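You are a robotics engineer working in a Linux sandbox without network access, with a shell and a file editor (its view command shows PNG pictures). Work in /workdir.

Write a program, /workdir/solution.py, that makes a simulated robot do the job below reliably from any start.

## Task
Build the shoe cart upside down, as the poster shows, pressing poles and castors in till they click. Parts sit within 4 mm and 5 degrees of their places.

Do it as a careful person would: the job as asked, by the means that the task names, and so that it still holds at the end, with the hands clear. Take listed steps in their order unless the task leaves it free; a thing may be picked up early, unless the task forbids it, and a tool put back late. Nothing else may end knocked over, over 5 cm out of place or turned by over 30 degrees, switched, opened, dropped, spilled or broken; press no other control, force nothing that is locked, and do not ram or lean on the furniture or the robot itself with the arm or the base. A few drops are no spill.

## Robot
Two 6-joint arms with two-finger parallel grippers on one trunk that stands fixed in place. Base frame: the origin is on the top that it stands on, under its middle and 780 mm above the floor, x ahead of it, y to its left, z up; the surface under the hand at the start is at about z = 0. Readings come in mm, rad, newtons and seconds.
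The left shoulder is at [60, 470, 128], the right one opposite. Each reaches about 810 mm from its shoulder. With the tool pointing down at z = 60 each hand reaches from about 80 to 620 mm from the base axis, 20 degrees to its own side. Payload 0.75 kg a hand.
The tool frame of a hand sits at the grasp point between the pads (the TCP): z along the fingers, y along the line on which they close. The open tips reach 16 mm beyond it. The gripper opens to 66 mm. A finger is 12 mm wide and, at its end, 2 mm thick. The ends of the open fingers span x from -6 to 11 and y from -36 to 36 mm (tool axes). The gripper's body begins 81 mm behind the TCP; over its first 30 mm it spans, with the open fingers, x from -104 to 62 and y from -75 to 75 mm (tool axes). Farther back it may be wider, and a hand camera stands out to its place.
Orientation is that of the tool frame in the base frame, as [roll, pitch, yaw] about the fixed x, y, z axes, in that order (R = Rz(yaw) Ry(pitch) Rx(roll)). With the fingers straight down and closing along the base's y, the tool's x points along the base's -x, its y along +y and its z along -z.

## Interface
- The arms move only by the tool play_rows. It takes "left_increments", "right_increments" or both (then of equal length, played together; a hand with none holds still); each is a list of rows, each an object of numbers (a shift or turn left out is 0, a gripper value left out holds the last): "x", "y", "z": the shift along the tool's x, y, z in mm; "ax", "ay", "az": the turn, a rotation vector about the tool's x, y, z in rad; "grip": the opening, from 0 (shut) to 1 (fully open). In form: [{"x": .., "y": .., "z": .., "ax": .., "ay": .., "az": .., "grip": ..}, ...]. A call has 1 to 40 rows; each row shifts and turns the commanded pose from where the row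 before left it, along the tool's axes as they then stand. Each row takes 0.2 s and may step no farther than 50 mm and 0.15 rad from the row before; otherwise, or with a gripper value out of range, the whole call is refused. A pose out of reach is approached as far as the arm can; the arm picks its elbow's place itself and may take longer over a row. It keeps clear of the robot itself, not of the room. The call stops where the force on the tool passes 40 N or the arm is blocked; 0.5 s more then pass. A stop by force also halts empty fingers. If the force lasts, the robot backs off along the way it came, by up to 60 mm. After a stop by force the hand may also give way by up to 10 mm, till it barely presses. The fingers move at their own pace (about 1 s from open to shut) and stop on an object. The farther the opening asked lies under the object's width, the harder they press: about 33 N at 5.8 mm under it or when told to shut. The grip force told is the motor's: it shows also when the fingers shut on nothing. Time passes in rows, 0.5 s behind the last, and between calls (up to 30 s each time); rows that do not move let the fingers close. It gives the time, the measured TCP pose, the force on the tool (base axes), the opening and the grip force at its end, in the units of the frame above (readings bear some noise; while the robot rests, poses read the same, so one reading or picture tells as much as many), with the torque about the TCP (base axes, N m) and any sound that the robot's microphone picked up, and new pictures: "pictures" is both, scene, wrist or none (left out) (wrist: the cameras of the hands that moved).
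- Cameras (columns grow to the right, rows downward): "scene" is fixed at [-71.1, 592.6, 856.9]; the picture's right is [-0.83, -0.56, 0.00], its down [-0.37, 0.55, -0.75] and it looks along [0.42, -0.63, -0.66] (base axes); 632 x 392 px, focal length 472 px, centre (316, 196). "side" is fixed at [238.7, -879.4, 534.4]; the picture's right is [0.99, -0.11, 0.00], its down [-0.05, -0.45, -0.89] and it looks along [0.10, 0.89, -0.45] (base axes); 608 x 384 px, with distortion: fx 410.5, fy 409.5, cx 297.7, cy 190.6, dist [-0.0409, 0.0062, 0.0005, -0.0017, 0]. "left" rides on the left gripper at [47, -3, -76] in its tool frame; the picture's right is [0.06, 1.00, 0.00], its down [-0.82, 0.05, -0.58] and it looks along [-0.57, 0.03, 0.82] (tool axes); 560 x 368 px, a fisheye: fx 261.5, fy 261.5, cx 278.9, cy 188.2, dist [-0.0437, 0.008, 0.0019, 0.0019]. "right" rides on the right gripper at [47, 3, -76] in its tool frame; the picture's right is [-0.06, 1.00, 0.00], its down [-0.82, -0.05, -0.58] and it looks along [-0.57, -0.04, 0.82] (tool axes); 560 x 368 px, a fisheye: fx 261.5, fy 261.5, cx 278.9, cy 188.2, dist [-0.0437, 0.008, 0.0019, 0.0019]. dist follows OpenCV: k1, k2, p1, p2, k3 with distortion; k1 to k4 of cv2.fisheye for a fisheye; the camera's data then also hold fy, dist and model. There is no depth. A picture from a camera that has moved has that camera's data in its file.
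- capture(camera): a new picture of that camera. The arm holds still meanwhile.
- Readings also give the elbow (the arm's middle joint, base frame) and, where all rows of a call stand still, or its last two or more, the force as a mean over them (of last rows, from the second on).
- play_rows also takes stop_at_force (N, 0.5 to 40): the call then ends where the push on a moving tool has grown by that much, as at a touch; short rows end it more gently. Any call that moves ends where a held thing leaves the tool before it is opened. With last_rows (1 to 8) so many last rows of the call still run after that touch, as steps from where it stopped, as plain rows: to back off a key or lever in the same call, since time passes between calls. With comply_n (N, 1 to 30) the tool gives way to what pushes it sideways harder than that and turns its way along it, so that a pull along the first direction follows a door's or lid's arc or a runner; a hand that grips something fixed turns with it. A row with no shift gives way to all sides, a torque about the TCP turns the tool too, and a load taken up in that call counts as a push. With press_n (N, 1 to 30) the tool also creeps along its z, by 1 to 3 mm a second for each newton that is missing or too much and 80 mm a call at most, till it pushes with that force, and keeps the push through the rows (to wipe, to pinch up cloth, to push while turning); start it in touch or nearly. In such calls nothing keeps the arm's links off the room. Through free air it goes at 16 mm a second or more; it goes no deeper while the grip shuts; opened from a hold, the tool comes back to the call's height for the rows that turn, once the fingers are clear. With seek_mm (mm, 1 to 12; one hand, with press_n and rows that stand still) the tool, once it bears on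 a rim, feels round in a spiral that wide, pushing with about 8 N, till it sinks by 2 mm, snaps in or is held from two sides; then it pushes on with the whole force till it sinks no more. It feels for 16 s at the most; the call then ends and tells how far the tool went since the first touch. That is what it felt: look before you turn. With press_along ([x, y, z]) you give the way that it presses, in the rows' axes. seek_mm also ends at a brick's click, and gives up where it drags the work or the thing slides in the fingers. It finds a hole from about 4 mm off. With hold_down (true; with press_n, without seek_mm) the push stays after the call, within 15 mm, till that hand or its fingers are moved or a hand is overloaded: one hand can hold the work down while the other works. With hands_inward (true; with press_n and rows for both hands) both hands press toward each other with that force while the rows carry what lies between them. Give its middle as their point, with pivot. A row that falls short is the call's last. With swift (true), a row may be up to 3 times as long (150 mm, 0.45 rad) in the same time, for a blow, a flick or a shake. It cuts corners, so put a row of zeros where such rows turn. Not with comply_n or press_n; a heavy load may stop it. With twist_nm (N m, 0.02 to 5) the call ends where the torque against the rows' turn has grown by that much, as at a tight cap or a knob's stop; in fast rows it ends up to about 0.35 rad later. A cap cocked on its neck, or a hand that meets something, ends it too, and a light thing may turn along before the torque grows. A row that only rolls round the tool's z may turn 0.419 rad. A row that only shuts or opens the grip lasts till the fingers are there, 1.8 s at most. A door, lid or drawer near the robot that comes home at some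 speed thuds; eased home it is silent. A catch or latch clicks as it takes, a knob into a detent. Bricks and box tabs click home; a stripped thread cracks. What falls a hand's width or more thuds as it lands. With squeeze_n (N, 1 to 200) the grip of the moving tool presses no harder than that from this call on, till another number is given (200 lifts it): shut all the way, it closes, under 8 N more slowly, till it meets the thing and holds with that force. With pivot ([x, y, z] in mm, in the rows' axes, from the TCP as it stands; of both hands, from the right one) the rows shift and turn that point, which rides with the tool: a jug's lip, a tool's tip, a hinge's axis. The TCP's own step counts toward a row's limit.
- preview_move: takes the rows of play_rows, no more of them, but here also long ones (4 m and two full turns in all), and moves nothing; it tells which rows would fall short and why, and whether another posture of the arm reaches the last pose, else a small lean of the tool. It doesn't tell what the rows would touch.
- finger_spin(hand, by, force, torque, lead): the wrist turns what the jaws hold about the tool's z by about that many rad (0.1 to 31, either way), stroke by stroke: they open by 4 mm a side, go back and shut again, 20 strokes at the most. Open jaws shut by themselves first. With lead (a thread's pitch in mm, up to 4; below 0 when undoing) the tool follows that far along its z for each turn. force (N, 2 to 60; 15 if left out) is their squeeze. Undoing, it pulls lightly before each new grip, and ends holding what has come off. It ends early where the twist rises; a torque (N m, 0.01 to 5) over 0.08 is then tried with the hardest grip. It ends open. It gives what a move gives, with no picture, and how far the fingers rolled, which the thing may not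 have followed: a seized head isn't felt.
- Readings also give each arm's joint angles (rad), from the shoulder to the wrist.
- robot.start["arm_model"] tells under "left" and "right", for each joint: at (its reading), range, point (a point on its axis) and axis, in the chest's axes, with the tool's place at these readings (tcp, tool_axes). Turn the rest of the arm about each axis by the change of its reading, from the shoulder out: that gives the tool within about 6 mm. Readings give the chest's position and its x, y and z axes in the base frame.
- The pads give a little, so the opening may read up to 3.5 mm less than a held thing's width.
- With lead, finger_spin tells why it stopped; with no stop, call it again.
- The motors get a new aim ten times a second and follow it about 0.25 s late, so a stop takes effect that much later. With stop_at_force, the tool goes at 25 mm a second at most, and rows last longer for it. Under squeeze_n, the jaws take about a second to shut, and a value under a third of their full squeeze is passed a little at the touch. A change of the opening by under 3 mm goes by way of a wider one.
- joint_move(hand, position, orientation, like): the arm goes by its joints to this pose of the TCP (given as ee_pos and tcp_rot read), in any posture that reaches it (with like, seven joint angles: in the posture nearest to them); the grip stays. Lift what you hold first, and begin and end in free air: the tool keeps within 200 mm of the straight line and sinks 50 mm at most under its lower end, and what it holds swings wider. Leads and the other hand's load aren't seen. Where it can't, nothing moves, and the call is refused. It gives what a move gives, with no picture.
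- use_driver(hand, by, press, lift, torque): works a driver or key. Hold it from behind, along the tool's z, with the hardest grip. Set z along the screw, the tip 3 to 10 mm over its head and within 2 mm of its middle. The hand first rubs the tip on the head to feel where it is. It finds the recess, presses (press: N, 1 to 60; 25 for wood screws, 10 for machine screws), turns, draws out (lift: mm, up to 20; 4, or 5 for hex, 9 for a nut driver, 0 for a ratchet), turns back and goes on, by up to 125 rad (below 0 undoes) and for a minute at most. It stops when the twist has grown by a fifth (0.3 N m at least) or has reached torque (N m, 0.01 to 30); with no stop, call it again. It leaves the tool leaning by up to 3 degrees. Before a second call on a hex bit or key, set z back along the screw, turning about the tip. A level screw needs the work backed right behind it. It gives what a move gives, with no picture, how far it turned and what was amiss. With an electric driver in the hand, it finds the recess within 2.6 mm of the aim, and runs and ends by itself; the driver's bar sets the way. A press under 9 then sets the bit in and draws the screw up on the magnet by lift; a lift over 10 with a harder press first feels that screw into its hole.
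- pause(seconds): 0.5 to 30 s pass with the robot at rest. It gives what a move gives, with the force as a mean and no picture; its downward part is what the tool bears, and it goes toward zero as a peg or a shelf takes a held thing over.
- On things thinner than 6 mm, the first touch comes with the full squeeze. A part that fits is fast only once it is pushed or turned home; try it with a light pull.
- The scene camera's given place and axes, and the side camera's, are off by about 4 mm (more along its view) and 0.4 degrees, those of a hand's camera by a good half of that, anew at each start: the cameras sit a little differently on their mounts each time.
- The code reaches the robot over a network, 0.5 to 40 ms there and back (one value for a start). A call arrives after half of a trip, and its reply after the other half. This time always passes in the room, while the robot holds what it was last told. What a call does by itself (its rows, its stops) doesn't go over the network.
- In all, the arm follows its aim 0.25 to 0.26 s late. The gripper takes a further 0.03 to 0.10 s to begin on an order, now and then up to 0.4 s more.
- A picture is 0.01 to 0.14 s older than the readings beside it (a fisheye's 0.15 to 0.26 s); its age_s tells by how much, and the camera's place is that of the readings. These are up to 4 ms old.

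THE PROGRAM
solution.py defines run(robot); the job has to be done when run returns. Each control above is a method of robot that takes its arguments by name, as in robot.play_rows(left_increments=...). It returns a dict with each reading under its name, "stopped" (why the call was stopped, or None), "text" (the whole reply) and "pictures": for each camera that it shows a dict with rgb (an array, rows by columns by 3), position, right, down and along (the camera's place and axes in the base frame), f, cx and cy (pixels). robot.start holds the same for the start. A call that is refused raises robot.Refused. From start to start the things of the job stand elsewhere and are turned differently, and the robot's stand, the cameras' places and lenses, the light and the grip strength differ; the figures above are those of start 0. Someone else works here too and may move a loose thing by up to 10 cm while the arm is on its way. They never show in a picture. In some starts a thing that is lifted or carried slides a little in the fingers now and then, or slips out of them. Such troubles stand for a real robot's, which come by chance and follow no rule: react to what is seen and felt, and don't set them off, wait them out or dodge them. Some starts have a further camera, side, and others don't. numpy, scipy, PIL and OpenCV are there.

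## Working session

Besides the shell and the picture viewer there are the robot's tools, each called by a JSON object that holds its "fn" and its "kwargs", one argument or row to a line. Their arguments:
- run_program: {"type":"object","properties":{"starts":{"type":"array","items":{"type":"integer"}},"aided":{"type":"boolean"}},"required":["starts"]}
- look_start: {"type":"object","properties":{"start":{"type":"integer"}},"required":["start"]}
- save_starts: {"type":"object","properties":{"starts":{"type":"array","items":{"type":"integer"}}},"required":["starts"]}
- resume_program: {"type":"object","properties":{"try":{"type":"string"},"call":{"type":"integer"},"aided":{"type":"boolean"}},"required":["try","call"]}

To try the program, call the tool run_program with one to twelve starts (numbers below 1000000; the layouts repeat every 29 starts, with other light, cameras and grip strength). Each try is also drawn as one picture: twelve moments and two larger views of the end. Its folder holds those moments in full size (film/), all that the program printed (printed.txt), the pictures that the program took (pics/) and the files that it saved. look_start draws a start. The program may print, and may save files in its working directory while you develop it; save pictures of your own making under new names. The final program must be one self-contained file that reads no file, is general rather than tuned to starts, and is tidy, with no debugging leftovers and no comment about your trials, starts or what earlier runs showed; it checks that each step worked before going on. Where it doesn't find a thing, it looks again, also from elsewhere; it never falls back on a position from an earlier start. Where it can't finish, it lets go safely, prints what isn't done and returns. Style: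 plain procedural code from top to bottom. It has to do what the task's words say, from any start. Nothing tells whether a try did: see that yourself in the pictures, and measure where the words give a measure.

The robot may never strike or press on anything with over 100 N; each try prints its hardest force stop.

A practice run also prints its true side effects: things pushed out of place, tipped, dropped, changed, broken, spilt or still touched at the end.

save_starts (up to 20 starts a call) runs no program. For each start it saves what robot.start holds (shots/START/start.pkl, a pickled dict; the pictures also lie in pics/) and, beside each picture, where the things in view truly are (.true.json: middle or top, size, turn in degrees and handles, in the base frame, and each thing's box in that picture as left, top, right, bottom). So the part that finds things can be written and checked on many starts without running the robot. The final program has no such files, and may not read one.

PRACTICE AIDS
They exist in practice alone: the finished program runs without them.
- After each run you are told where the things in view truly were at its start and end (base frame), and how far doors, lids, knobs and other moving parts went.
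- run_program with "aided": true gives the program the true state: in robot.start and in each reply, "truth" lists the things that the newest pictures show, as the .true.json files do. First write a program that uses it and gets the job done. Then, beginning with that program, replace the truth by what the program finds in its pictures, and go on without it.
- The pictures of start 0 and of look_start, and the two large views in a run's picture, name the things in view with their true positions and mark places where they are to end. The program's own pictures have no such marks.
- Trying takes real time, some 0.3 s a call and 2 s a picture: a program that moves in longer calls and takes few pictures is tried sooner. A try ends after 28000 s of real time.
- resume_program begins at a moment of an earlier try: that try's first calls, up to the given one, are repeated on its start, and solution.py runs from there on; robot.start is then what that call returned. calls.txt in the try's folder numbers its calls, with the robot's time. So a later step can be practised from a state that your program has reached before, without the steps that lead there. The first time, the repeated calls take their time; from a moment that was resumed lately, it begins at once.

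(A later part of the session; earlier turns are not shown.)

```bash
cd /workdir; cat src/60_vision.py
```

```text
# ---------------------------------------------------------------- pictures

def project(lens, points):
    """Pixels of points that are given in the camera's frame."""
    x, y, z = np.moveaxis(points, -1, 0)
    k = lens.get("dist")
    if lens.get("model") == "fisheye":
        radius = np.hypot(x, y) + 1e-9
        angle = np.arctan2(radius, z)
        scale = angle * np.polyval([*k[::-1], 1], angle * angle) / radius
        u, v = x * scale, y * scale
    else:
        u, v = (np.clip(a / np.maximum(z, 1), -1.3, 1.3) for a in (x, y))
        if k is not None:
            square = u * u + v * v
            scale = np.polyval([k[4], k[1], k[0], 1], square)
            u, v = (u * scale + 2 * k[2] * u * v + k[3] * (square + 2 * u * u),
                    v * scale + 2 * k[3] * u * v + k[2] * (square + 2 * v * v))
    return np.stack([lens["cx"] + lens["f"] * u, lens["cy"] + lens.get("fy", lens["f"]) * v], -1)


def sample(image, pixels):
    """The image's values between its pixels; 0 outside it."""
    flat = pixels.reshape(-1, 2).astype(np.float32)
    table = np.pad(flat, ((0, 512 - len(flat) % 512), (0, 0))).reshape(-1, 512, 2)
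    values = cv2.remap(image, table, None, cv2.INTER_LINEAR).reshape((-1,) + image.shape[2:])
    return values[:len(flat)].reshape(pixels.shape[:-1] + image.shape[2:])


def blur(image, sigma):
    return cv2.GaussianBlur(image, (0, 0), sigma)


def camera_pose(picture):
    u, _, v = np.linalg.svd(np.array([picture[k] for k in ("right", "down", "along")]).T)
    return frame(u @ v, picture["position"])


def silhouette(lens, solids, T, grow):
    """Where solids at the camera-frame pose T lie in the picture."""
    mask = np.zeros(lens["rgb"].shape[:2], np.uint8)
    share = np.linspace(0, 1, 5)[:, None, None]
    for solid in solids:
        points = solid.edges[:, 0] * share + solid.edges[:, 1] * (1 - share)
        pixels = project(lens, apply(T, points.reshape(-1, 3)))
        cv2.fillConvexPoly(mask, cv2.convexHull(pixels.round().astype(np.int32)), 1)
    return cv2.dilate(mask, cv2.getStructuringElement(cv2.MORPH_ELLIPSE, (2 * grow + 1,) * 2)) > 0


def free_area(hand, gap, tips_free=False):
    """The part of a hand camera's picture that shows neither its fingers nor the lens's rim."""
    lens, area = S.lenses[hand], np.zeros(S.lenses[hand]["rgb"].shape[:2], np.float32)
    rows, columns = np.indices(area.shape)
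    area[3:-3, 3:-3] = (np.hypot(columns - lens["cx"], rows - lens["cy"]) <= 272)[3:-3, 3:-3]
    fingers = finger_shape(round(gap)).solids[2 * tips_free:]
    return area * ~silhouette(lens, fingers, inv(S.mount[hand]), 12 if tips_free else 4)


def share_in_view(hand, gap, points):
    """How plainly the hand's camera sees points that are given in its frame, on the average."""
    return sample(blur(free_area(hand, gap), 6), project(S.lenses[hand], points)).mean(-1)


def make_view(camera, picture, tips_free=False):
    """A picture made ready for fitting, with the camera's pose and the arms that may hide things."""
    rgb = blur(picture["rgb"].astype(np.float32), .7)
    red, green, blue = np.moveaxis(rgb, -1, 0)
    hues = blur(np.dstack([2 * (red - blue), 3 * green - 1.5 * (red + blue)]), .7)
    view = Record(camera=camera, lens=picture, rgb=rgb, features=np.dstack([rgb.mean(2), hues]),
                  tints=np.log(rgb + 8) @ np.float32([[1 / 3, 1, -.5], [1 / 3, 0, 1], [1 / 3, -1, -.5]]),
                  level=blur(rgb.mean(2), 4) + 25, fields={}, usable=np.zeros(red.shape, np.float32),
                  pose=camera_pose(picture), spread=np.array([4, 4, 6, .007, .007, .007]),
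                  arms=[b for hand in OTHER if hand != camera for b in arm_bodies(hand)])
    view.usable[3:-3, 3:-3] = 1
    if camera in OTHER:
        view.q, view.pose = S.q[camera].copy(), tool(camera) @ S.mount[camera]
        view.spread = np.array([2, 2, 2, .008, .008, .008])
        view.usable = free_area(camera, opening(camera), tips_free)
    dx, dy = (cv2.Sobel(view.features, -1, *d) / 8 / view.level[..., None] for d in ((1, 0), (0, 1)))
    xx, xy, yy = (blur((a * b).sum(2), 1.2) * view.usable for a, b in ((dx, dx), (dx, dy), (dy, dy)))
    view.grain = np.dstack([xx - yy, 2 * xy]) / (xx + yy + .03 ** 2)[..., None]
    return view


def take(*cameras):
    """New views, taken once the arms have come to rest."""
    call("pause", seconds=.5)
    return [make_view(c, call("capture", camera=c)["pictures"][c]) for c in cameras]


def likeness(view, colour):
    """How much each pixel has the colour, from 0 to 1."""
    if colour not in view.fields:
        tints = np.maximum(view.tints - S.white_tint[view.camera], [DARKEST, -9, -9])
        view.fields[colour] = np.exp(-.3 * np.float32(((tints - colour[0]) / colour[1]) ** 2).sum(2) ** 1.5)
    return view.fields[colour]


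def edge_field(view, colour, softness):
    """For each pixel the grain of the picture's edges, and the way in which the colour ends."""
    if (colour, softness) not in view.fields:
        like = blur(likeness(view, colour), 1.2)
        fall = np.dstack([-.35 * cv2.Sobel(like, -1, *d) * view.usable for d in ((1, 0), (0, 1))])
        view.fields[colour, softness] = blur(np.dstack([view.grain, fall]), softness)
    return view.fields[colour, softness]


# ---------------------------------------------------------------- fitting shapes to edges

def hidden(bodies, eye, points):
    """Which of the points have one of the bodies between them and the eye."""
    result = np.zeros(len(points), bool)
    length = norm(points - eye, axis=1)
    rays = (points - eye) / length[:, None]
    for form, T in bodies:
        origin, local = (eye - T[:3, 3]) @ T[:3, :3], rays @ T[:3, :3]
        for solid in form.solids:
            middle = solid.middle - origin
            near = np.flatnonzero(middle @ middle - (local @ middle) ** 2 < solid.radius ** 2)
            if len(near):
                slope = local[near] @ solid.planes[:, :3].T + 1e-9
                depth = -(solid.planes[:, :3] @ origin + solid.planes[:, 3] + .15) / slope
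                enter = np.where(slope < 0, depth, 0).max(1)
                leave = np.where(slope > 0, depth, np.inf).min(1)
                result[near] |= (enter < leave) & (enter < length[near] - 1)
    return result


def contour(form, eye):
    """Points on the shape's edges that face the eye, and the steps along them, anticlockwise."""
    pieces = [form.lines[(unit(eye - form.lines[:, 0]) * form.lines[:, 2]).sum(1) > .12, :2]]
    for solid in form.solids:
        one, two = (((eye - solid.edges[:, 0]) * solid.edges[:, k]).sum(1) > 0 for k in (2, 3))
        ends = solid.edges[(one != two) | (one & two & solid.crease), :2]
        inward = (np.cross(ends[:, 1] - ends[:, 0], eye - ends[:, 0]) * (solid.middle - ends[:, 0])).sum(1)
        pieces.append(np.where(inward[:, None, None] < 0, ends, ends[:, ::-1]))
    a, b = np.vstack(pieces).transpose(1, 0, 2)
    count = np.maximum(1, np.round(norm(b - a, axis=1) / form.step)).astype(int)
    k = np.repeat(np.arange(len(a)), count)
    along = ((b - a) / count[:, None])[k]
    return a[k] + along * (np.arange(len(k)) - (np.cumsum(count) - count)[k] + .5)[:, None], along


def edges(view, camera, bodies, others):
    """The bodies' edge points that the camera sees: in space, in the picture, normals, weights."""
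    eye, points, along = camera[:3, 3], [], []
    for form, T in bodies:
        p, a = contour(form, (eye - T[:3, 3]) @ T[:3, :3])
        points.append(apply(T, p))
        along.append(a @ T[:3, :3].T)
    points, along = np.vstack(points), np.vstack(along)
    local = apply(inv(camera), points)
    pixels = project(view.lens, local)
    tangent = (project(view.lens, local + .02 * along @ camera[:3, :3]) - pixels) * 50
    seen = (sample(view.usable, pixels) > .9) & (local[:, 2] > 5) & (norm(tangent, axis=1) > .2)
    seen[seen] = ~hidden(bodies + others + view.arms, eye, points[seen])
    return (points[seen], pixels[seen], unit(tangent[seen])[:, ::-1] * [-1, 1],
            np.minimum(norm(tangent[seen], axis=1) / 4, 1))


def nearest_edge(view, pixels, normals, span):
    """How far along each normal the picture has an edge, and how clear that is."""
    offsets = steps(-span - 1.5, span + 1.5, .5)
    line = pixels[:, None] + normals[:, None] * offsets[:, None]
    side = normals[:, None, ::-1] * [1, -1]
    values = sum(sample(view.features, line + k * side) for k in (-1, 0, 1)) / 3
    slope = norm(values[:, 4:] - values[:, :-4], axis=2) / 2
    slope *= (sample(view.usable, line[:, 2:-2]) > .9) / (sample(view.level, pixels)[:, None] + 1e-3)
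    before, here, after, offsets = slope[:, :-2], slope[:, 1:-1], slope[:, 2:], offsets[3:-3]
    peak = (here >= before) & (here > after) & (here > .012)
    best = (peak * here / (here + .08) * np.exp(-1.4 * (offsets / span) ** 2)).argmax(1)
    a, b, c, found = (m[np.arange(len(best)), best] for m in (before, here, after, peak))
    offset = offsets[best] + .25 * (a - c) / np.minimum(a - 2 * b + c, -1e-6)
    return found * offset, found * b / (b + .04)


def thing(parts, pivot, spread, pose=None):
    """Parts that move as one in a fit, about the pivot and by about the spread along its axes."""
    move = np.eye(4) if pose is None else pose @ inv(place_of(parts[0]))
    return Record(parts=parts, pose=pivot, spread=np.array(spread, float),
                  bodies=[(SHAPES[p.kind], inv(pivot) @ move @ place_of(p)) for p in parts])


def placed(item, pose):
    return [(form, pose @ T) for form, T in item.bodies]


def bystanders(things):
    """The bodies that are not being fitted, but may hide those that are."""
    fitted = {id(part) for item in things for part in item.parts}
    return [body(part) for part in S.parts if id(part) not in fitted]


def fit(views, things, spans=(6, 4, 3, 2, 2)):
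    """Adjust the cameras and the things together till the things' edges lie on the pictures'.

    Gives the cameras' and the things' new poses, each first part's pose, how much of each thing's
    outline was found (and, by view, found and expected) and the covariance of the adjustments.
    """
    items, n, others = views + things, len(views), bystanders(things)
    spread = np.array([item.spread for item in items])
    x, prior = np.zeros(spread.size), np.eye(spread.size)
    poses, tally = np.array([item.pose for item in items]), np.zeros((n, len(things), 2))
    for span in spans:
        rows, bodies = [], [placed(item, T) for item, T in zip(things, poses[n:])]
        for i, j in np.ndindex(n, len(things)):
            view, rest_of = views[i], sum(bodies[:j] + bodies[j + 1:], others)
            points, pixels, normals, weight = edges(view, poses[i], bodies[j], rest_of)
            offset, clear = nearest_edge(view, pixels, normals, span)
            tally[i, j] = weight @ (clear * np.exp(-offset ** 2 / 2)), weight.sum()
            local = apply(inv(poses[i]), points)
            nudged = project(view.lens, local[:, None] + .01 * np.eye(3)) - pixels[:, None]
            pull = (nudged * normals[:, None]).sum(2) * 100 @ poses[i, :3, :3].T
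            slopes = np.zeros((len(points),) + spread.shape)
            for k, sign in ((i, -1), (n + j, 1)):
                moment = np.cross(points - poses[k, :3, 3], pull)
                slopes[:, k] = sign * np.c_[pull @ poses[k, :3, :3], moment @ poses[k, :3, :3]]
            rows.append(((slopes * spread).reshape(len(points), x.size), offset, weight * clear))
        slopes, offset, weight = (np.concatenate(column) for column in zip(*rows))
        change = 0 * x
        for scale in np.maximum(span / np.array([1, 2, 3.5, 3.5]), .6):
            trust = weight / ((1 + ((offset - slopes @ change) / scale) ** 2) * (1 + span / 4)) ** 2
            information = slopes.T @ (slopes * trust[:, None]) + prior
            change = np.linalg.solve(information, slopes.T @ (trust * offset) - x)
        x, poses = x + change, poses @ twist(change.reshape(-1, 6) * spread)
    found, expected = tally.sum(0).T
    return Record(cameras=poses[:n], poses=poses[n:], tally=tally, effort=x @ x,
                  places=[T @ item.bodies[0][1] for item, T in zip(things, poses[n:])],
                  scores=found / (expected + 3),
                  covariance=inv(information) * np.outer(spread, spread))


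def agreement(views, item, moves, softness=.1, count=100):
    """How well the thing's outline suits edges and colours after each of the given small moves."""
    total, weights = np.zeros(len(moves)), 3
    bodies, others = placed(item, item.pose), bystanders([item])
    for view, colour in product(views, {form.colour: None for form, _ in bodies}):
        own = [b for b in bodies if b[0].colour == colour]
        points, _, normals, weight = edges(view, view.pose, own, bodies + others)
        some = slice(None, None, len(points) // count + 1)
        x, y = normals[some].T
        pixels = project(view.lens, apply(inv(view.pose) @ moves, points[some]))
        field = sample(edge_field(view, colour, softness), pixels)
        expected = np.c_[x * x - y * y, 2 * x * y, x, y] * weight[some, None] * some.step
        total += field.reshape(len(moves), -1) @ expected.ravel()
        weights += weight.sum()
    return total / weights


def about(pivot, offsets):
    """Moves by the given shifts and turns in the pivot's frame."""
    return pivot @ twist(offsets) @ inv(pivot)


def aligned(view, item, span):
    """The view with its hand turned at the wrist, by up to span, so that it best suits the thing."""
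    turns = grid([0], [0], [0], *[steps(-span, span, .011)] * 2, steps(-span, span, .02))
    wrist = backed(view.pose @ inv(S.mount[view.camera]), HAND_LENGTH)
    moves = about(frame(view.pose[:3, :3], wrist[:3, 3]), turns[norm(turns, axis=1) <= span])
    best = moves[agreement([view], item, moves, 2.5).argmax()]
    return Record(**{**vars(view), "pose": inv(best) @ view.pose})


def search(views, item, company=(), seeds=3):
    """The best fit of a thing that may lie off by its whole spread, along with other things."""
    offsets = np.zeros((1, 6))
    for scale, softness in ((1, 2.5), (.35, 1.2), (.12, .1)):
        parents = offsets[np.arange(1000) % len(offsets)]
        tries = np.vstack([offsets, parents + S.random.normal(size=(1000, 6)) * item.spread * scale])
        merit = agreement(views, item, about(item.pose, tries), softness)
        merit -= .002 * ((tries / item.spread) ** 2).sum(1)
        offsets = []
        while len(offsets) < 12 and merit.max() > -np.inf:
            offsets.append(tries[merit.argmax()])
            merit[norm((tries - offsets[-1]) / item.spread, axis=1) < scale + .2] = -np.inf
        offsets = np.array(offsets)
    starts = [item] + [Record(**{**vars(item), "pose": item.pose @ twist(x)}) for x in offsets[:seeds]]
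    return max((fit(views, [start, *company]) for start in starts), key=lambda f: f.scores.sum())


# ---------------------------------------------------------------- choosing where to look from

def look_at(hand, point, distance, elevations=(50, 90), unlike=(), show=None, novelty=None, avoid=()):
    """Bring a hand's camera to where it sees the point, from another side than the given eyes
    and clear of the bodies to avoid. Gives the view, or None."""
    n, draw = 5000, S.random.uniform
    show = point + grid(*[(-20, 20)] * 3) if show is None else show
    lengths = distance * draw(.85, 1.5, n)
    T = (at(point) @ rz(draw(-np.pi, np.pi, n)) @ ry(np.pi / 2 + draw(*elevations, n) * DEG)
         @ shift(z=-lengths) @ rz(draw(-np.pi, np.pi, n)) @ rx(draw(-12, 12, n) * DEG)
         @ ry(draw(12, 50, n) * DEG) @ at(-S.mount[hand][:3, 3]))
    q, possible = posture(hand, T)
    q, cameras, lengths = q[possible], T[possible] @ S.mount[hand], lengths[possible]
    eyes = cameras[:, :3, 3]
    cost = 2.5 * lengths / distance + .5 * strain(q) + sweep(q, S.q[hand]) / 900
    cost += 6 * (1 - share_in_view(hand, opening(hand), apply(inv(cameras), show)))
    cost += novelty(q) if novelty else 0
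    for eye in unlike:
        cost += 3 * (unit(eyes - point) @ unit(eye - point)) ** 2
    best, blocks = [], obstacles(hand) + blocks_of(avoid)
    for some in np.array_split(cost.argsort(), 5):
        if len(best) < 25 and len(some):
            room = arm_clearance(hand, q[some], opening(hand), blocks, S.held[hand], True)
            best = [*best, *some[room > S.margin]][:25]
    screens = FIXTURES + arm_bodies(OTHER[hand])
    screens += [body(p) for p in S.parts if norm(middle_of(p) - point) > 30]
    probes = point + 11 * np.vstack([np.eye(3)[:2], -np.eye(3)[:2], [0, 0, 0]])
    best.sort(key=lambda k: cost[k] + 3 * hidden(screens, eyes[k], probes).mean())
    for k in best[:3]:
        try:
            travel(hand, q[k])
            return take(hand)[0]
        except Trouble as trouble:
            print("looking from elsewhere:", trouble)
    return None
```

```bash
cd /workdir; cat src/70_find.py src/75_calibrate.py src/78_survey.py
```

```text
# ---------------------------------------------------------------- finding things by colour

# How each kind looks from above as it lies: heights, half length, half width, free margin.
FOOTPRINT = {"white shelf": ((24,), 180, 115, 15), "blue shelf": ((24,), 180, 115, 15),
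             "pole": ((10, 28), 130, 7, 12), "sleeve": ((14, 25, 36), 11, 11, 14),
             "castor": ((26, 44, 62), 18, 18, 18)}
CELL = 3
TABLE_X, TABLE_Y = steps(21, 750, CELL), steps(-621, 621, CELL)


def open_area(view):
    """The picture's parts that show neither its rim nor an arm nor what stands up from the cart."""
    if "open" not in view.fields:
        screens = view.arms + [body(p) for p in S.parts if p.on == "cart" and p is not S.blue]
        masks = [silhouette(view.lens, form.solids, inv(view.pose) @ T, 2) for form, T in screens]
        view.fields["open"] = view.usable * ~np.any(masks, 0)
    return view.fields["open"]


def tints_at(view, points):
    pixels = project(view.lens, apply(inv(view.pose), points))
    return sample(view.tints, pixels)[sample(open_area(view), pixels) > .9]


def colour_at(view, colour, points):
    pixels = project(view.lens, apply(inv(view.pose), points))
    return sample(likeness(view, colour) * open_area(view), pixels)


def guess_white(view):
    """Tell from the table's wood how white will look to this camera."""
    tints = tints_at(view, grid(TABLE_X[30:-10:4], TABLE_Y[::4], [0]))
    wood = tints[tints[:, 1] >= np.percentile(tints[:, 1], 60)]
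    S.white_tint[view.camera] = np.median(wood, 0) - WOOD[0]


def learn_white(views):
    """Note how the white shelf looks in one camera's views."""
    deck = apply(S.white.pose, grid(steps(-140, 140, 20), steps(-80, 40, 20), [20]))
    S.white_tint[views[0].camera] = np.median(np.vstack([tints_at(v, deck) for v in views]), 0)


def colour_plan(colour, views, height):
    """How much the level at that height has the colour, seen from above."""
    points = grid(TABLE_X, TABLE_Y, [height]).reshape(len(TABLE_X), len(TABLE_Y), 3)
    total, weights = 3e-10, 1e-9
    for view in views:
        pixels = project(view.lens, apply(inv(view.pose), points))
        rays = points - view.pose[:3, 3]
        sharpness = view.lens["f"] * rays[..., 2] / (rays ** 2).sum(2)
        weight = sample(open_area(view), pixels) * sharpness ** 4
        total, weights = total + weight * sample(likeness(view, colour), pixels), weights + weight
    return np.float32(total / weights)


def spots(kind, views, count, known=(), floor=0):
    """Places, with a heading, where the floor has a patch like that kind, off the known blocks.
    The floor is the table, or else the fitted blue shelf at the height given."""
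    heights, length, width, margin = FOOTPRINT[kind]
    heights = floor + np.array(heights)
    cells, count_out = grid(TABLE_X, TABLE_Y, [24]), int((np.hypot(length, width) + margin) / CELL)
    side = CELL * steps(-count_out, count_out, 1)
    plans = [colour_plan(SHAPES[kind].colour, views, height) for height in heights]
    response, best = np.zeros(len(cells)), np.zeros((len(cells), 2))
    for yaw in steps(-90, 88, 2) * DEG if length > width else [0]:
        x, y, _ = np.abs(apply(rz(-yaw), grid(side, side, [0]))).T.reshape(3, len(side), -1)
        out = np.maximum(x - length, y - width) if length > width else np.hypot(x, y) - width
        inside, around = out <= 0, (out > margin / 3) & (out < margin)
        kernel = inside / inside.sum() - around / around.sum()
        for height, plan in zip(heights, plans):
            here = cv2.filter2D(plan, -1, kernel, borderType=cv2.BORDER_CONSTANT).ravel()
            best[here > response], response = (height, yaw), np.maximum(here, response)
    cells[:, 2], result = best[:, 0], []
    response[clearance(np.c_[cells, 0 * response][:, None], known) < 5] = 0
    if floor:
        response[(np.abs(apply(inv(S.white.pose), cells)[:, :2]) > (180, 115)).any(1)] = 0
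    while len(result) < count and response.max() > .12:
        result.append(at(cells[response.argmax()]) @ rz(best[response.argmax(), 1]))
        x, y, _ = np.abs(apply(inv(result[-1]), cells)).T
        response[(x < length + margin) & (y < width + margin)] = 0
    return result


def held_still(view):
    return Record(**{**vars(view), "spread": view.spread / 50})


def find_shelf(shelf, views):
    """Find a shelf on the table. It is level, unless it would then run into the other one."""
    other, fits = blocks_of([body(S.blue if shelf is S.white else S.white)]), []
    for spot in spots(shelf.kind, views, 2):
        pose = raised(spot, -spot[2, 3])
        found = search(views, thing([shelf], pose, (8, 8, .5, .002, .002, .03), pose))
        if shelf is S.blue and clearance(balls_at(SHAPES[shelf.kind], found.places[0]), other) < -6:
            pose = raised(found.places[0], 14)
            found = search(views, thing([shelf], pose, (8, 8, 3, .08, .04, .03), pose))
        fits.append(found)
    best = max(fits, key=lambda f: f.tally[..., 0].sum(), default=None)
    if not best or best.scores[0] < .35:
        return False
    shelf.pose = best.places[0]
    return True


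def with_pose(view, pose):
    return Record(**{**vars(view), "pose": pose})


def lone(part, form, pose, spread=(6, .2)):
    """A shape at a pose that stands for the part in a fit."""
    return Record(parts=[part], pose=pose, spread=np.repeat(spread, 3), bodies=[(form, np.eye(4))])


def find_drum(part, spot, views):
    """The best fits of a small part's main cylinder near the spot, whichever way it points."""
    drum, guesses = DRUMS[part.kind][0], []
    shifts = grid(steps(-16, 16, 2), steps(-16, 16, 2), (-12, 0, 12))
    tilts = (0, 1), (90, 10), (18, 6), (36, 12), (54, 16), (72, 18)
    for tilt, count in tilts[:2] if (part.kind, part.on) == ("sleeve", "table") else tilts:
        for yaw in np.arange(count) * (180 if tilt == 90 else 360) / count:
            item = lone(part, drum, at(spot) @ rz(yaw * DEG) @ ry(tilt * DEG))
            merit, offsets = 0, []
            for view in views:
                moves = shifts @ view.pose[:3, :3].T
                suits = agreement([view], item, at(moves), 1.8, 60) - (norm(moves, axis=1) / 90) ** 2
                merit, offsets = merit + suits.max(), offsets + [moves[suits.argmax()]]
            guesses.append((merit, item.pose, np.array(offsets)))
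    fits = []
    for _, pose, offsets in sorted(guesses, key=lambda g: -g[0])[:4]:
        rays = [unit(spot + offset - view.pose[:3, 3]) for offset, view in zip(offsets, views)]
        across = np.array([np.eye(3) - .85 * np.outer(ray, ray) for ray in rays])
        common = np.linalg.solve(across.sum(0), np.einsum("nij,nj->i", across, offsets))
        shifted = [with_pose(view, at(a @ (common - offset)) @ view.pose)
                   for view, a, offset in zip(views, across, offsets)]
        fits.append(judged(shifted, lone(part, drum, at(common) @ pose), (5, 4, 3)))
    return sorted(fits, key=lambda f: -f.merit)


def coverage(views, form, pose):
    """How much of its colour a shape covers, less what it covers of others, per view in cm^2."""
    total = 0
    for view in views:
        local = inv(view.pose) @ pose
        if ("cover", form.colour) not in view.fields:
            like = likeness(view, form.colour)
            view.fields["cover", form.colour] = np.clip(5 * like - 1, -1, 1) * open_area(view)
        inside = silhouette(view.lens, form.solids[:3], local, 0)
        pixel = norm(apply(local, [form.solids[0].middle])) / view.lens["f"]
        total += view.fields["cover", form.colour][inside].sum() * pixel ** 2
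    return total / 100 / len(views)


def judged(views, item, spans=(5, 4, 3, 2, 2)):
    """A fit of one thing, with the adjusted views and a merit that counts edges and colour."""
    found = fit(views, [item], spans)
    found.views = [with_pose(view, T) for view, T in zip(views, found.cameras)]
    suits = agreement(found.views, with_pose(item, found.poses[0]), np.eye(4)[None])[0]
    found.merit = (found.scores[0] + suits) / 2
    return found


def loose(part, pose, slack=6, turn=.15):
    """A part that may lie off the pose every way."""
    spread = {"pole": (slack, slack, 2 * slack, turn / 3, turn / 3, 1e-4),
              "sleeve": (slack, slack, slack, turn, turn, 1e-4)}.get(part.kind, np.repeat([slack, turn], 3))
    return thing([part], pose @ shift(z=MIDDLE[part.kind]), spread, pose)


def recognise(part, spot, views):
    """The best fit of a small part however it lies near the spot, and its lead over other poses."""
    form, inside, fits = SHAPES[part.kind], DRUMS[part.kind][1], []
    for drum in find_drum(part, spot, views)[:2]:
        turns = grid((0, 180), steps(0, 345, 15)) * DEG if part.kind == "castor" else np.zeros((1, 2))
        poses = drum.poses[0] @ rx(turns[:, 0]) @ rz(turns[:, 1]) @ inv(inside)
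        suits = np.array([coverage(drum.views, form, T) - 9 * (T[2, 3] < -10) for T in poses])
        fits += [judged(drum.views, loose(part, T)) for T in poses[(-suits).argsort()[:8]]]
    outline = np.array([f.tally[..., 1].sum() + 1 for f in fits])
    ranks = np.array([(f.merit - .4) * length / outline.mean() + coverage(f.views, form, f.places[0]) / 20
                      for f, length in zip(fits, outline)])
    best = fits[ranks.argmax()]
    unlike = [norm(untwist(inv(best.places[0]) @ f.places[0])[3:]) > 25 * DEG for f in fits]
    best.lead = ranks.max() - ranks[unlike].max(initial=0) if part.kind == "castor" else 1
    return best


def find_pole(pole, spot, views):
    """The best fit of a pole that is seen at the spot, at any height. Its tip is at the dark end."""
    tip, spread = grid([0], [0], steps(265, 305, 5)), (3, 3, 10, .015, .015, 1e-4)
    ray = spot[:3, 3] - min((view.pose[:3, 3] for view in views), key=lambda eye: norm(eye - spot[:3, 3]))
    fits = []
    for height, way in product(FOOTPRINT["pole"][0], (1, -1)):
        pose = at(ray * (height - spot[2, 3]) / ray[2]) @ spot @ ry(way * 90 * DEG) @ shift(z=-130)
        found = search(views, thing([pole], pose @ shift(z=154), spread, pose), seeds=1)
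        fits.append(judged(views, thing([pole], found.poses[0], spread, found.places[0]), (2, 2)))
        points = apply(found.places[0], tip)
        dark = np.array([(colour_at(v, BLACK, points).sum(), len(tints_at(v, points))) for v in views]).sum(0)
        fits[-1].merit += .4 * (dark[0] + .5) / (dark[1] + 2) - .4
    return max(fits, key=lambda f: f.merit)


# ---------------------------------------------------------------- calibration

def measure_mount(hand):
    """Find where the hand's camera really sits, from how it sees the open fingers."""
    view = make_view(hand, S.reply["pictures"][hand], tips_free=True)
    guess_white(view)
    tips = []
    for x, y in ((0, 0), (2, 0), (-2, 0), (0, 2), (0, -2)):
        fingers = Record(parts=[], pose=tool(hand) @ shift(x, y), spread=np.repeat([1.5, 1e-4], 3),
                         bodies=[(finger_shape(round(opening(hand))), np.eye(4))])
        tips.append(fit([held_still(view)], [fingers], (5, 4, 3, 2, 2)))
    best = max(tips, key=lambda f: f.scores[0])
    S.mount[hand] = inv(best.poses[0]) @ best.cameras[0]


def sightings_in(view, doubt):
    """The shelves' poses as a hand's camera sees them, and how to weigh errors of these."""
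    view.pose = true_pose(view.camera, view.q) @ S.mount[view.camera]
    both = thing([S.white, S.blue], S.white.pose, np.full(6, 1e-4))
    free = Record(**{**vars(aligned(view, both, doubt)), "spread": np.repeat([10, .05], 3)})
    free.pose, result = fit([free], [both], (10, 8, 6, 4)).cameras[0], []
    for shelf in both.parts:
        found = fit([held_still(free)], [thing([shelf], shelf.pose, np.repeat([10, .04], 3))])
        if found.scores[0] > .55 and found.tally[0, 0, 0] > 35:
            covariance = 6 * found.covariance[6:, 6:] + np.diag(np.repeat([1.3, .004], 3) ** 2)
            result.append(Record(view=view, shelf=shelf, seen=inv(found.cameras[0]) @ found.places[0],
                                 weights=np.linalg.cholesky(inv(covariance)).T))
    return result


def solve_arms(sightings, guesses):
    """The arms' errors and the shelves' poses that best explain the sightings."""
    shelves = [S.white, S.blue]
    corners = np.c_[SOCKETS, np.zeros(4)]
    spread = np.r_[ERROR_SPREAD, ERROR_SPREAD, np.tile([7, 7, 15, .1, .1, .02], 2)]
    joints = np.array([s.view.q for s in sightings])
    left = np.array([s.view.camera == "left" for s in sightings])[:, None, None]
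    which = [int(s.shelf is S.blue) for s in sightings]
    seen, weights = (np.array([vars(s)[k] for s in sightings]) for k in ("seen", "weights"))

    def unpack(x):
        x = x * spread
        return dict(left=x[:18], right=x[18:36]), np.array(guesses) @ twist(x[36:].reshape(2, 6))

    def misfit(x):
        errors, poses = unpack(x)
        cameras = np.where(left, *[true_pose(h, joints, errors[h]) @ S.mount[h] for h in OTHER])
        off = np.einsum("nij,nj->ni", weights, untwist(inv(cameras @ seen) @ poses[which]))
        off /= (1 + (off ** 2).sum(1, keepdims=True) / 30) ** .35
        heights = np.sort(apply(poses, corners)[..., 2], axis=1)
        heights[:, 2:] /= (1 + heights[:, 2:] ** 2) ** .45  # one side may rest on something
        return np.r_[x, off.ravel(), heights.ravel()]

    S.errors, poses = unpack(least_squares(misfit, 0 * spread, max_nfev=12).x)
    for shelf, pose in zip(shelves, poses):
        shelf.pose = pose


def find_shelves():
    """Find both shelves roughly in the fixed camera's picture, with the arms out of its way."""
    table = grid(steps(150, 600, 50), steps(-150, 450, 50), [20])
    for camera in [c for c in ("scene", "side", "scene") if c in S.cameras]:
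        eye = np.array(S.robot.start["pictures"][camera]["position"])
        for hand in OTHER:
            asides = REST + grid(steps(-1.5, 0, .3), (-.5, 0, .4), [0], [0], [0], [0])
            asides = asides[arm_clearance(hand, asides, 66, obstacles(hand), None, True) > S.margin]
            travel(hand, min(asides, key=lambda q: hidden(arm_bodies(hand, q), eye, table).mean()
                             + sweep(q, S.q[hand]) / 20000))
        view = take(camera)[0]
        guess_white(view)
        if all(find_shelf(shelf, [held_still(view)]) for shelf in (S.white, S.blue, S.white)):
            learn_white([view])
            return
    raise Trouble("the shelves were not found")


def calibrate():
    """Let each arm look at the shelves from many postures, to learn how its readings err."""
    guesses, views, sightings = [S.white.pose, S.blue.pose], {hand: [] for hand in OTHER}, []
    bosses = np.vstack([apply(T, np.c_[SOCKETS, np.full(4, SHELF_TOP)]) for T in guesses])
    for hand, share in (("left", .5), ("right", .15)):
        point, tried = middle_of(S.white) * (1 - share) + middle_of(S.blue) * share, []

        def novelty(q):
            apart = [norm((q - p) * [1, 1, 1, 1, 1.5, .6], axis=1) for p in tried]
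            return -2.5 * np.min(apart, 0).clip(0, 1.5) if tried else 0

        while len(views[hand]) < 6 and len(tried) < 12:
            known = len(views[hand]) >= 2
            S.margin = 26 if known else 38
            view = look_at(hand, point, 330, (25, 85) if known else (50, 80),
                           show=bosses[:8 if hand == "left" else 4], novelty=novelty)
            tried.append(S.q[hand])
            found = sightings_in(view, .09 if known else .15) if view else []
            if found:
                views[hand].append(view)
                sightings += found
                solve_arms(sightings, guesses)
        if len(views[hand]) < 4:
            raise Trouble(f"the {hand} arm could not be calibrated")
        rest(hand)
    solve_arms([s for hand in OTHER for v in views[hand] for s in sightings_in(v, .03)], guesses)
    for hand in OTHER:
        learn_white(views[hand])
    S.margin = 18


# ---------------------------------------------------------------- searching the table

# Where the hands look for parts: beside the shelves first, then over the rest of the table.
FIRST_LOOKS = [(190, -100), (400, -100), (610, -100), (610, -310), (400, -310), (190, -310)]
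MORE_LOOKS = [(330, -250), (500, -200), (550, -500), (330, -500), (610, 110), (400, 110), (170, 110),
              (200, 310), (400, 310), (600, 300)]
TOP_DECK = 288  # the height of the fitted blue shelf's deck


def of_kind(kind, on=None):
    return [part for part in S.parts if part.kind == kind and on in (None, part.on)]


def forget(part):
    S.parts = [p for p in S.parts if p is not part]


def best_views(views, point):
    """Up to three views that show what is round the point well."""
    def quality(view):
        local = apply(inv(view.pose), point + grid(*[(-18, 18)] * 3))
        return sample(open_area(view), project(view.lens, local)).mean() ** 2 / norm(local.mean(0))

    return sorted((v for v in views if quality(v) > .001), key=quality, reverse=True)[:3]


def close_look(point, eyes=()):
    """A view from near by, with whichever hand is free and gets there."""
    hands = sorted(OTHER, key=lambda hand: norm(SHOULDER[hand][:3, 3] - point))
    views = (look_at(hand, point, 150, (40, 90), eyes) for hand in hands if not S.held[hand])
    return next((view for view in views if view), None)


def known_blocks(but=None):
    bodies = [body(p) for p in S.parts if p.kind != "rack" and p is not but]
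    return blocks_of(FIXTURES + bodies) + ROOM[1:2]


def inspect(part):
    """Look at a small part from several sides till its pose is sure. Gives the fit, or None."""
    point, views, found = (part.pose @ DRUMS[part.kind][1])[:3, 3], [], None
    for _ in range(4):
        view = close_look(point, [v.pose[:3, 3] for v in views])
        views += [view] if view else []
        if len(views) >= 2 or (views and not view):
            near = [T[:3, 3] for T in spots(part.kind, views, 3, known_blocks(part), TOP_DECK * (point[2] > 200))
                    if 8 < norm(T[:3, 3] - point) < 50]
            found = max((recognise(part, p, views) for p in [point] + near[:1]), key=lambda f: f.merit)
            if found.merit < .45 or (found.merit > .65 and found.lead > .04) or not view:
                break
    return found if found and found.merit > .55 else None


def is_free(part):
    """Whether the part's middle lies outside all other things that are known."""
    return clearance(np.r_[middle_of(part), 0][None], known_blocks(part)) > 4


def add_found(kind, views):
    """Note the parts of a kind that the views show and that are not known yet."""
    part, finds = Record(kind=kind, on="table", pose=np.eye(4)), []
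    for floor in (0, TOP_DECK) if S.blue.on == "cart" else (0,):
        for spot in spots(kind, views, 7 - len(of_kind(kind)), known_blocks(), floor):
            near = best_views(views, spot[:3, 3])
            if near:
                finds.append(find_pole(part, spot, views) if kind == "pole"
                             else recognise(part, spot[:3, 3], near))
    for found in sorted(finds, key=lambda f: -f.merit):
        part.pose = found.places[0]
        if len(of_kind(kind)) < 4 and found.merit > (.65 if kind == "pole" else .42) and is_free(part):
            doubtful = kind != "pole" and (found.merit < .7 or len(found.views) < 2)
            found = inspect(part) if doubtful else found
            part.pose = found.places[0] if found else part.pose
            if found and is_free(part):
                new_part(kind, part.pose).inspected = doubtful


def add_rack(views):
    poles = np.array([p.pose @ shift(z=154) for p in of_kind("pole", "table")])
    x, y, _ = np.median(poles[:, :3, 2], 0)
    rack = new_part("rack", at(np.r_[np.median(poles[:, :2, 3], 0), 28]) @ rz(np.arctan2(y, x)))
    found = search(views, thing([rack], rack.pose, (4, 3, .5, .001, .001, .01)))
    if found.scores[0] > .25:
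        rack.pose = found.places[0]


def survey(kinds, near=None):
    """Search till four parts of each kind are known, beginning near the given point."""
    looks, views = [np.array([x, y, 15.]) for x, y in FIRST_LOOKS + MORE_LOOKS], []
    if near is not None:
        looks.sort(key=lambda point: norm(point[:2] - near[:2]))
        looks.insert(0, np.r_[near[:2], 15])
        if S.blue.on == "cart":
            looks.insert(1, middle_of(S.blue))
    for k, point in enumerate(looks):
        hand = "left" if point[1] > 60 else "right"
        if not S.held[OTHER[hand]]:
            rest(OTHER[hand])
        view = look_at(hand, point, 250, (50 if point[2] < 200 else 25, 90),
                       show=point + grid(*[(-100, 0, 100)] * 2, [0]))
        views += [view] if view else []
        if view and (near is not None or k + 1 >= len(FIRST_LOOKS)):
            for kind in [kind for kind in kinds if len(of_kind(kind)) < 4]:
                add_found(kind, views)
                if len(of_kind("pole", "table")) == 4 and not of_kind("rack"):
                    add_rack(views)
            if all(len(of_kind(kind)) == 4 for kind in kinds):
                break
```

```bash
cd /workdir; cat src/80_grips.py src/82_pick.py
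```

```text
# ---------------------------------------------------------------- ways to hold a part

def grips(kind, centres, angles, depth, width, cost=0, firm=True):
    """Tool poses in a part's frame. A centre's y is the line of closing, its z the way of approach.

    The centre lies depth beyond the TCP. Only a firm grip serves to fit the part.
    """
    poses = [C @ ry(angle * DEG) @ rz(flip) @ shift(x=-3, z=-depth)
             for C, angle, flip in product(np.reshape(centres, (-1, 4, 4)), angles, (0, np.pi))]
    return [Record(pose=T, width=width, cost=cost, firm=firm) for T in poses
            if clearance(balls_at(SHAPES[kind], inv(T)), PALM.blocks) > 10]


def across(heights):
    return shift(z=heights) @ ry(90 * DEG)


def round_wheels(angles):
    return AXLE @ rz((np.array(angles) - 90) * DEG)


GRIPS = {
    "pole": (grips("pole", across(140), (-40, -20, 0, 20, 40), 4, 16)
             + grips("pole", across([105, 175]), (-40, -20, 0, 20, 40), 4, 16, .6)
             + grips("pole", across(140), (-20, 0, 20), 11, 16, 1.2)),
    "sleeve": (grips("sleeve", across(17), (0, 20, 40, 60), 8, 22)
               + grips("sleeve", across(26), (-30, -15, 0, 15, 25, 35, 45, 60), 8, 22, .2)
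               + grips("sleeve", across(26), (75, 90), 6, 22, .2)
               + grips("sleeve", shift(z=17) @ rx(90 * DEG), (0,), 9, 34, 1, False)),
    "castor": (grips("castor", shift(3, 0, 46), steps(40, 200, 20), 3, 35)
               + grips("castor", shift(11.7, 0, 46), steps(-150, 30, 30), 1, 35, 2, False)
               + grips("castor", round_wheels([-45, -30, -15, 0]), steps(0, 340, 20), 6, 43, .3)
               + grips("castor", round_wheels([-75, -60, 15]), steps(0, 340, 20), 6, 43, 1.2, False)
               + grips("castor", rz(steps(0, 330, 30) * DEG) @ across(9), (0, -30, -60), 10, 8, 1.5, False))}
SPINS, END_OVER_END = rz(steps(0, 345, 15) * DEG), shift(z=34) @ rx(np.pi)
# The turns that leave a part as it was, and those that it may be fitted with.
ALIKE = {"pole": SPINS, "sleeve": np.vstack([SPINS, SPINS @ END_OVER_END]), "castor": SPINS[:1]}
FITTING = {**ALIKE, "castor": SPINS}
# How high in the cart each part's lower end sits, and how far it slides to get there.
SEAT = {"pole": 8, "blue shelf": 268, "sleeve": 302, "castor": 321}
ENTRY = {"pole": 26, "blue shelf": 48, "sleeve": 14, "castor": 15}
HOPELESS = 40  # a cost above that of any way that is possible
SPARE = 16  # by how much the fingers open wider than the part


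def column(records, name):
    return np.array([vars(record)[name] for record in records])


def present_grip(part):
    return Record(pose=inv(part.pose), width=part.grip.width, cost=0, firm=part.grip.firm)


def seat_of(kind, corner):
    return S.white.pose @ shift(*SOCKETS[corner], SEAT[kind])


def tightness(room):
    return np.where(room > -1.5, 2.5 * np.clip(1 - room / 8, 0, None) ** 2, np.inf)


def way_costs(hand, kind, some_grips, stations, blocks):
    """By grip and turn, the cost of passing through tool poses given by station, grip and turn."""
    q, possible = posture(hand, np.array(stations))
    possible = possible.all(0) & (sweep(q, q[0]).max(0) < 300)
    costs, widths = np.full(possible.shape, np.inf), column(some_grips, "width")
    holds = inv(column(some_grips, "pose"))
    for width in np.unique(widths[possible.any(1)]):
        i, j = np.nonzero(possible & (widths == width)[:, None])
        wide, narrow = (tightness(arm_clearance(hand, q[:, i, j], width + spare, blocks).min(0))
                        for spare in (SPARE, SPARE / 2))
        own = tightness(forearm_clearance(hand, q[:, i, j], kind, holds[i]).min(0) - 10)
        costs[i, j] = strain(q[:, i, j]).max(0) + np.minimum(wide, narrow + 1) + own
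    return costs + column(some_grips, "cost")[:, None]


def picking_costs(hand, part):
    T = part.pose @ ALIKE[part.kind] @ column(GRIPS[part.kind], "pose")[:, None]
    stations = [T, backed(T, 25), backed(T, 60), raised(T, 45)]
    costs = way_costs(hand, part.kind, GRIPS[part.kind], stations, obstacles(but=part))
    return costs + .5 * (1 + T[..., 2, 2])


def fitting_costs(hand, kind, some_grips, corner):
    """Grips are the better the more plainly the hand's own camera sees the part meet its seat."""
    seat, holds = seat_of(kind, corner), column(some_grips, "pose")
    T = seat @ FITTING[kind] @ holds[:, None]
    costs = way_costs(hand, kind, some_grips, [T, backed(T, 45), raised(T, ENTRY[kind] + 30)], obstacles())
    cameras, widths = holds @ S.mount[hand], column(some_grips, "width")
    dip = np.arcsin(unit(cameras[:, :3, 3])[:, 2]) / DEG
    mouth, seen = apply(inv(cameras), grid((-6, 6), (-6, 6), (0, -10, -22))), 0 * dip
    for width in np.unique(widths):
        seen[widths == width] = share_in_view(hand, width, mouth[widths == width])
    usable = column(some_grips, "firm") & (seen > .6)
    return costs + np.where(usable, 6 * (1 - seen) + ((dip - 38) / 40) ** 2, np.inf)[:, None]


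def taking_costs(kind, held):
    """By grip and turn, how tightly the other hand's fingers pass those that hold the part."""
    T = inv(held.pose) @ ALIKE[kind] @ column(GRIPS[kind], "pose")[:, None]
    costs, widths = np.full(T.shape[:2], np.inf), column(GRIPS[kind], "width")
    for width in np.unique(widths):
        some = (T[..., 2, 2] < .05) & (widths == width)[:, None]
        if some.any():
            room = np.min([clearance(balls_at(finger_shape(width + mine), backed(T[some], back)),
                                     finger_shape(held.width + its).blocks, 14)
                           for mine, back, its in ((0, 0, 0), (0, 0, SPARE), (SPARE, 0, 0), (SPARE, 15, 0))], 0)
            costs[some] = np.where(room > 4.5, ((14 - room) / 6) ** 2 + 1.5 * (1 + T[some][:, 2, 2]) ** 2, np.inf)
    return costs + column(GRIPS[kind], "cost")[:, None] + 2.5


@lru_cache(None)
def taking_table(kind):
    return np.array([taking_costs(kind, held).min(1) for held in GRIPS[kind]])


def finishing_costs(kind, corner):
    """By hand and grip, the cost of getting a held part fitted, with up to three hand-overs."""
    costs = {hand: fitting_costs(hand, kind, GRIPS[kind], corner).min(1) for hand in OTHER}
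    for _ in range(3):
        costs = {hand: np.minimum(costs[hand], (taking_table(kind) + costs[OTHER[hand]]).min(1))
                 for hand in OTHER}
    return costs


def cheapest_pick(part, picking, onward):
    """The cost, hand, grip and turn of the best way to pick a part up and go on with it."""
    costs = np.array([picking[hand] + onward[hand][:, None] for hand in OTHER])
    side, i, j = np.unravel_index(costs.argmin(), costs.shape)
    return min(costs.min(), HOPELESS), list(OTHER)[side], GRIPS[part.kind][i], ALIKE[part.kind][j]


def best_pick(kind, onwards):
    """The part, hand and grip for the first corner that leave good parts for the other corners.
    For each corner, onwards gives the costs of going on with each grip."""
    parts, table = of_kind(kind, "table"), []
    for part in parts:
        picking = {hand: picking_costs(hand, part) for hand in OTHER}
        for costs in picking.values():
            costs += part.misses * (1 + 2 * S.random.random(costs.shape))
        table.append([cheapest_pick(part, picking, onward) for onward in onwards])
    orders = [order for order in permutations(range(len(parts))) if order and table[order[0]][0][0] < HOPELESS]
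    if not orders:
        raise Trouble(f"no {kind} can be picked up")
    first = min(orders, key=lambda order: sum(table[k][n][0] for n, k in enumerate(order)))[0]
    _, hand, grip, turn_alike = table[first][0]
    parts[first].pose = parts[first].pose @ turn_alike
    return parts[first], hand, grip


# ---------------------------------------------------------------- picking up and handing over

def own_view(hand):
    """A new view whose camera counts as being just where its arm says."""
    return held_still(take(hand)[0])


def registered(view, item):
    """The view with its camera moved so that the thing, where it is known to be, suits the picture."""
    found = search([held_still(view)], item)
    return with_pose(view, item.pose @ inv(found.poses[0]) @ view.pose), found.scores[0]


def in_fingers(part, slack=1):
    """A held part, which may have slid or turned between the pads."""
    return thing([part], tool(part.on), slack * np.array([3, .7, 3, .015, .07, .015]))


def check_hold(hand):
    """Make sure that the hand still holds its part; else that is lost, somewhere below."""
    part = S.held[hand]
    if opening(hand) < part.grip.width / 2:
        lose(part)
        raise Trouble(f"the {part.kind} slipped out of the {hand} hand")


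def set_free(part, pose):
    """Note that the part is in no hand any more, and where it is now."""
    S.held = {hand: None if held is part else held for hand, held in S.held.items()}
    part.on, part.pose = "table", pose


def lose(part):
    """Note that the part has to be looked for, beginning where it last was."""
    S.last_seen[part.kind] = middle_of(part)
    set_free(part, place_of(part))
    if part is not S.blue:
        forget(part)


def look_in_hand(part):
    """See how the part sits between the fingers."""
    hand, view = part.on, own_view(part.on)
    check_hold(hand)
    found = search([view], in_fingers(part))
    if found.scores[0] < .5:
        found = max(found, search([view], in_fingers(part, 3), seeds=6), key=lambda f: f.scores[0])
    part.pose = inv(tool(hand)) @ found.places[0]


def grasp(hand, part, grip):
    """Shut the fingers and make sure that they hold the part as they should."""
    set_fingers(hand, 0)
    if not -5 < opening(hand) - grip.width < 4:
        set_fingers(hand, grip.width + SPARE)
        withdraw(hand)
        raise Trouble(f"the {hand} hand did not get hold of the {part.kind}")
    S.held[hand], part.on, part.pose, part.grip = part, hand, inv(grip.pose), grip


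def withdraw(hand, length=45):
    glide(hand, backed(tool(hand), length), 12)


def open_for(hand, T, width, blocks):
    """Open the fingers for a part of that width, less wide where things stand close."""
    q = reach(hand, np.array([T, backed(T, 25)]))
    wide, narrow = (arm_clearance(hand, q, width + spare, blocks).min() for spare in (SPARE, SPARE / 2))
    set_fingers(hand, width + (SPARE if wide > min(narrow - 1, 3) else SPARE / 2))


def approach(hand, grip, locate):
    """Bring the open fingers round a part, led by looks that tell its pose as this arm sees it."""
    for back in (40, 32, 32):
        goal = locate() @ grip.pose
        off = norm(apply(inv(tool(hand)), [goal[:3, 3]])[0, :2])
        if back < 40 and off < 3.5:
            break
        glide(hand, backed(goal, back), 12)
        q, onward = reach(hand, backed(goal, np.array([back, back - 4])))
        settle(hand, q, np.where(onward > q, 1, -1), jacobian(hand, q), 1.5)
    glide(hand, goal, 7)


def pick(part, hand, grip):
    def locate():
        found = search([own_view(hand)], loose(part, part.pose, 6, .06))
        if found.scores[0] < .45:
            lose(part)
            raise Trouble(f"the {part.kind} is not where it was")
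        part.pose = found.places[0]
        return part.pose

    part.misses += 1
    rest(OTHER[hand])
    open_for(hand, part.pose @ grip.pose, grip.width, obstacles(but=part))
    travel(hand, reach(hand, backed(part.pose @ grip.pose, 60)))
    approach(hand, grip, locate)
    part.inspected = False
    grasp(hand, part, grip)
    glide(hand, raised(tool(hand), 45), 8)
    look_in_hand(part)


def meeting(part, grip):
    """Postures for the giver and, a little short of the part, the taker; or None."""
    giver, taker, n = part.on, OTHER[part.on], 8000
    T = frame(Rotation.random(n, S.random).as_matrix(), S.random.uniform((150, -220, 130), (480, 280, 520), (n, 3)))
    G = T @ part.pose @ grip.pose
    given, possible = posture(giver, np.array([T, backed(T, 45)]))
    taken, also = posture(taker, np.array([G, backed(G, 65)]))
    some = np.flatnonzero(possible.all(0) & also.all(0) & (sweep(*given) < 200) & (sweep(*taken) < 250))
    costs = 2 * (strain(given).max(0) + strain(taken).max(0)) + sweep(given[0], S.q[giver]) / 900 + T[:, 2, 3] / 250
    blocks = obstacles(but=part)
    some = some[(arm_clearance(giver, given[:, some], opening(giver), blocks, part, True).min(0) > 25)
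                & (arm_clearance(taker, taken[:, some], 66, blocks, None, True).min(0) > 25)]
    for k in some[costs[some].argsort()][:60]:
        bulk = blocks_of(arm_bodies(giver, given[0, k])[:2] + [(PALM, T[k])])
        if arm_clearance(taker, taken[:, k], grip.width + SPARE, bulk).min() > 10:
            return given[0, k], taken[1, k]
    return None


def hand_over(part, costs):
    """Pass the part to the other hand, by the cheapest grip for which the two can meet."""
    giver, taker, kind = part.on, OTHER[part.on], part.kind
    for i, j in np.c_[np.unravel_index(costs.argsort(None)[:12], costs.shape)]:
        grip = Record(**{**vars(GRIPS[kind][i]), "pose": ALIKE[kind][j] @ GRIPS[kind][i].pose})
        postures = costs[i, j] < np.inf and meeting(part, grip)
        if postures:
            break
    else:
        raise Trouble(f"no way to hand the {kind} over")

    def locate():
        view, item = take(taker)[0], loose(part, place_of(part), 7, .04)
        found = fit([registered(view, item)[0]], [loose(part, place_of(part), .2, .002)])
        if found.scores[0] < .4:
            raise Trouble(f"the {taker} hand does not see the {kind}")
        return view.pose @ inv(found.cameras[0]) @ found.places[0]

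    rest(taker)
    set_fingers(taker, grip.width + SPARE)
    travel(giver, postures[0])
    look_in_hand(part)
    travel(taker, postures[1])
    width = part.grip.width
    approach(taker, grip, locate)
    grasp(taker, part, grip)
    S.held[giver] = None
    relax(giver)
    set_fingers(giver, width + SPARE)
    withdraw(giver)
    look_in_hand(part)


def put_down(part):
    """Lay a held small part on a free place of the table."""
    hand, form, n = part.on, SHAPES[part.kind], 20000
    T = frame(Rotation.random(n, S.random).as_matrix(), S.random.uniform((120, -200, 0), (540, 400, 0), (n, 3)))
    T = T[T[:, 2, 2] < -.3]
    balls = balls_at(form, T @ part.pose)
    T = raised(T, 3 - (balls[..., 2] - balls[..., 3]).min(1))
    q, possible = posture(hand, np.array([T, raised(T, 70), backed(T, 45)]))
    heights = (T @ part.pose @ shift(z=MIDDLE[part.kind]))[:, 2, 3]
    blocks = obstacles(hand)
    for k in np.where(possible.all(0), heights + 5 * strain(q[0]), np.inf).argsort()[:300]:
        if (possible[:, k].all() and clearance(balls_at(form, T[k] @ part.pose), blocks[1:]) > 15
                and arm_clearance(hand, q[:, k], opening(hand) + SPARE, blocks).min() > 2):
            travel(hand, q[1, k])
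            glide(hand, T[k], 8)
            set_fingers(hand, part.grip.width + SPARE)
            lose(part)
            return withdraw(hand)
    raise Trouble(f"no place to lay the {part.kind} down")
```

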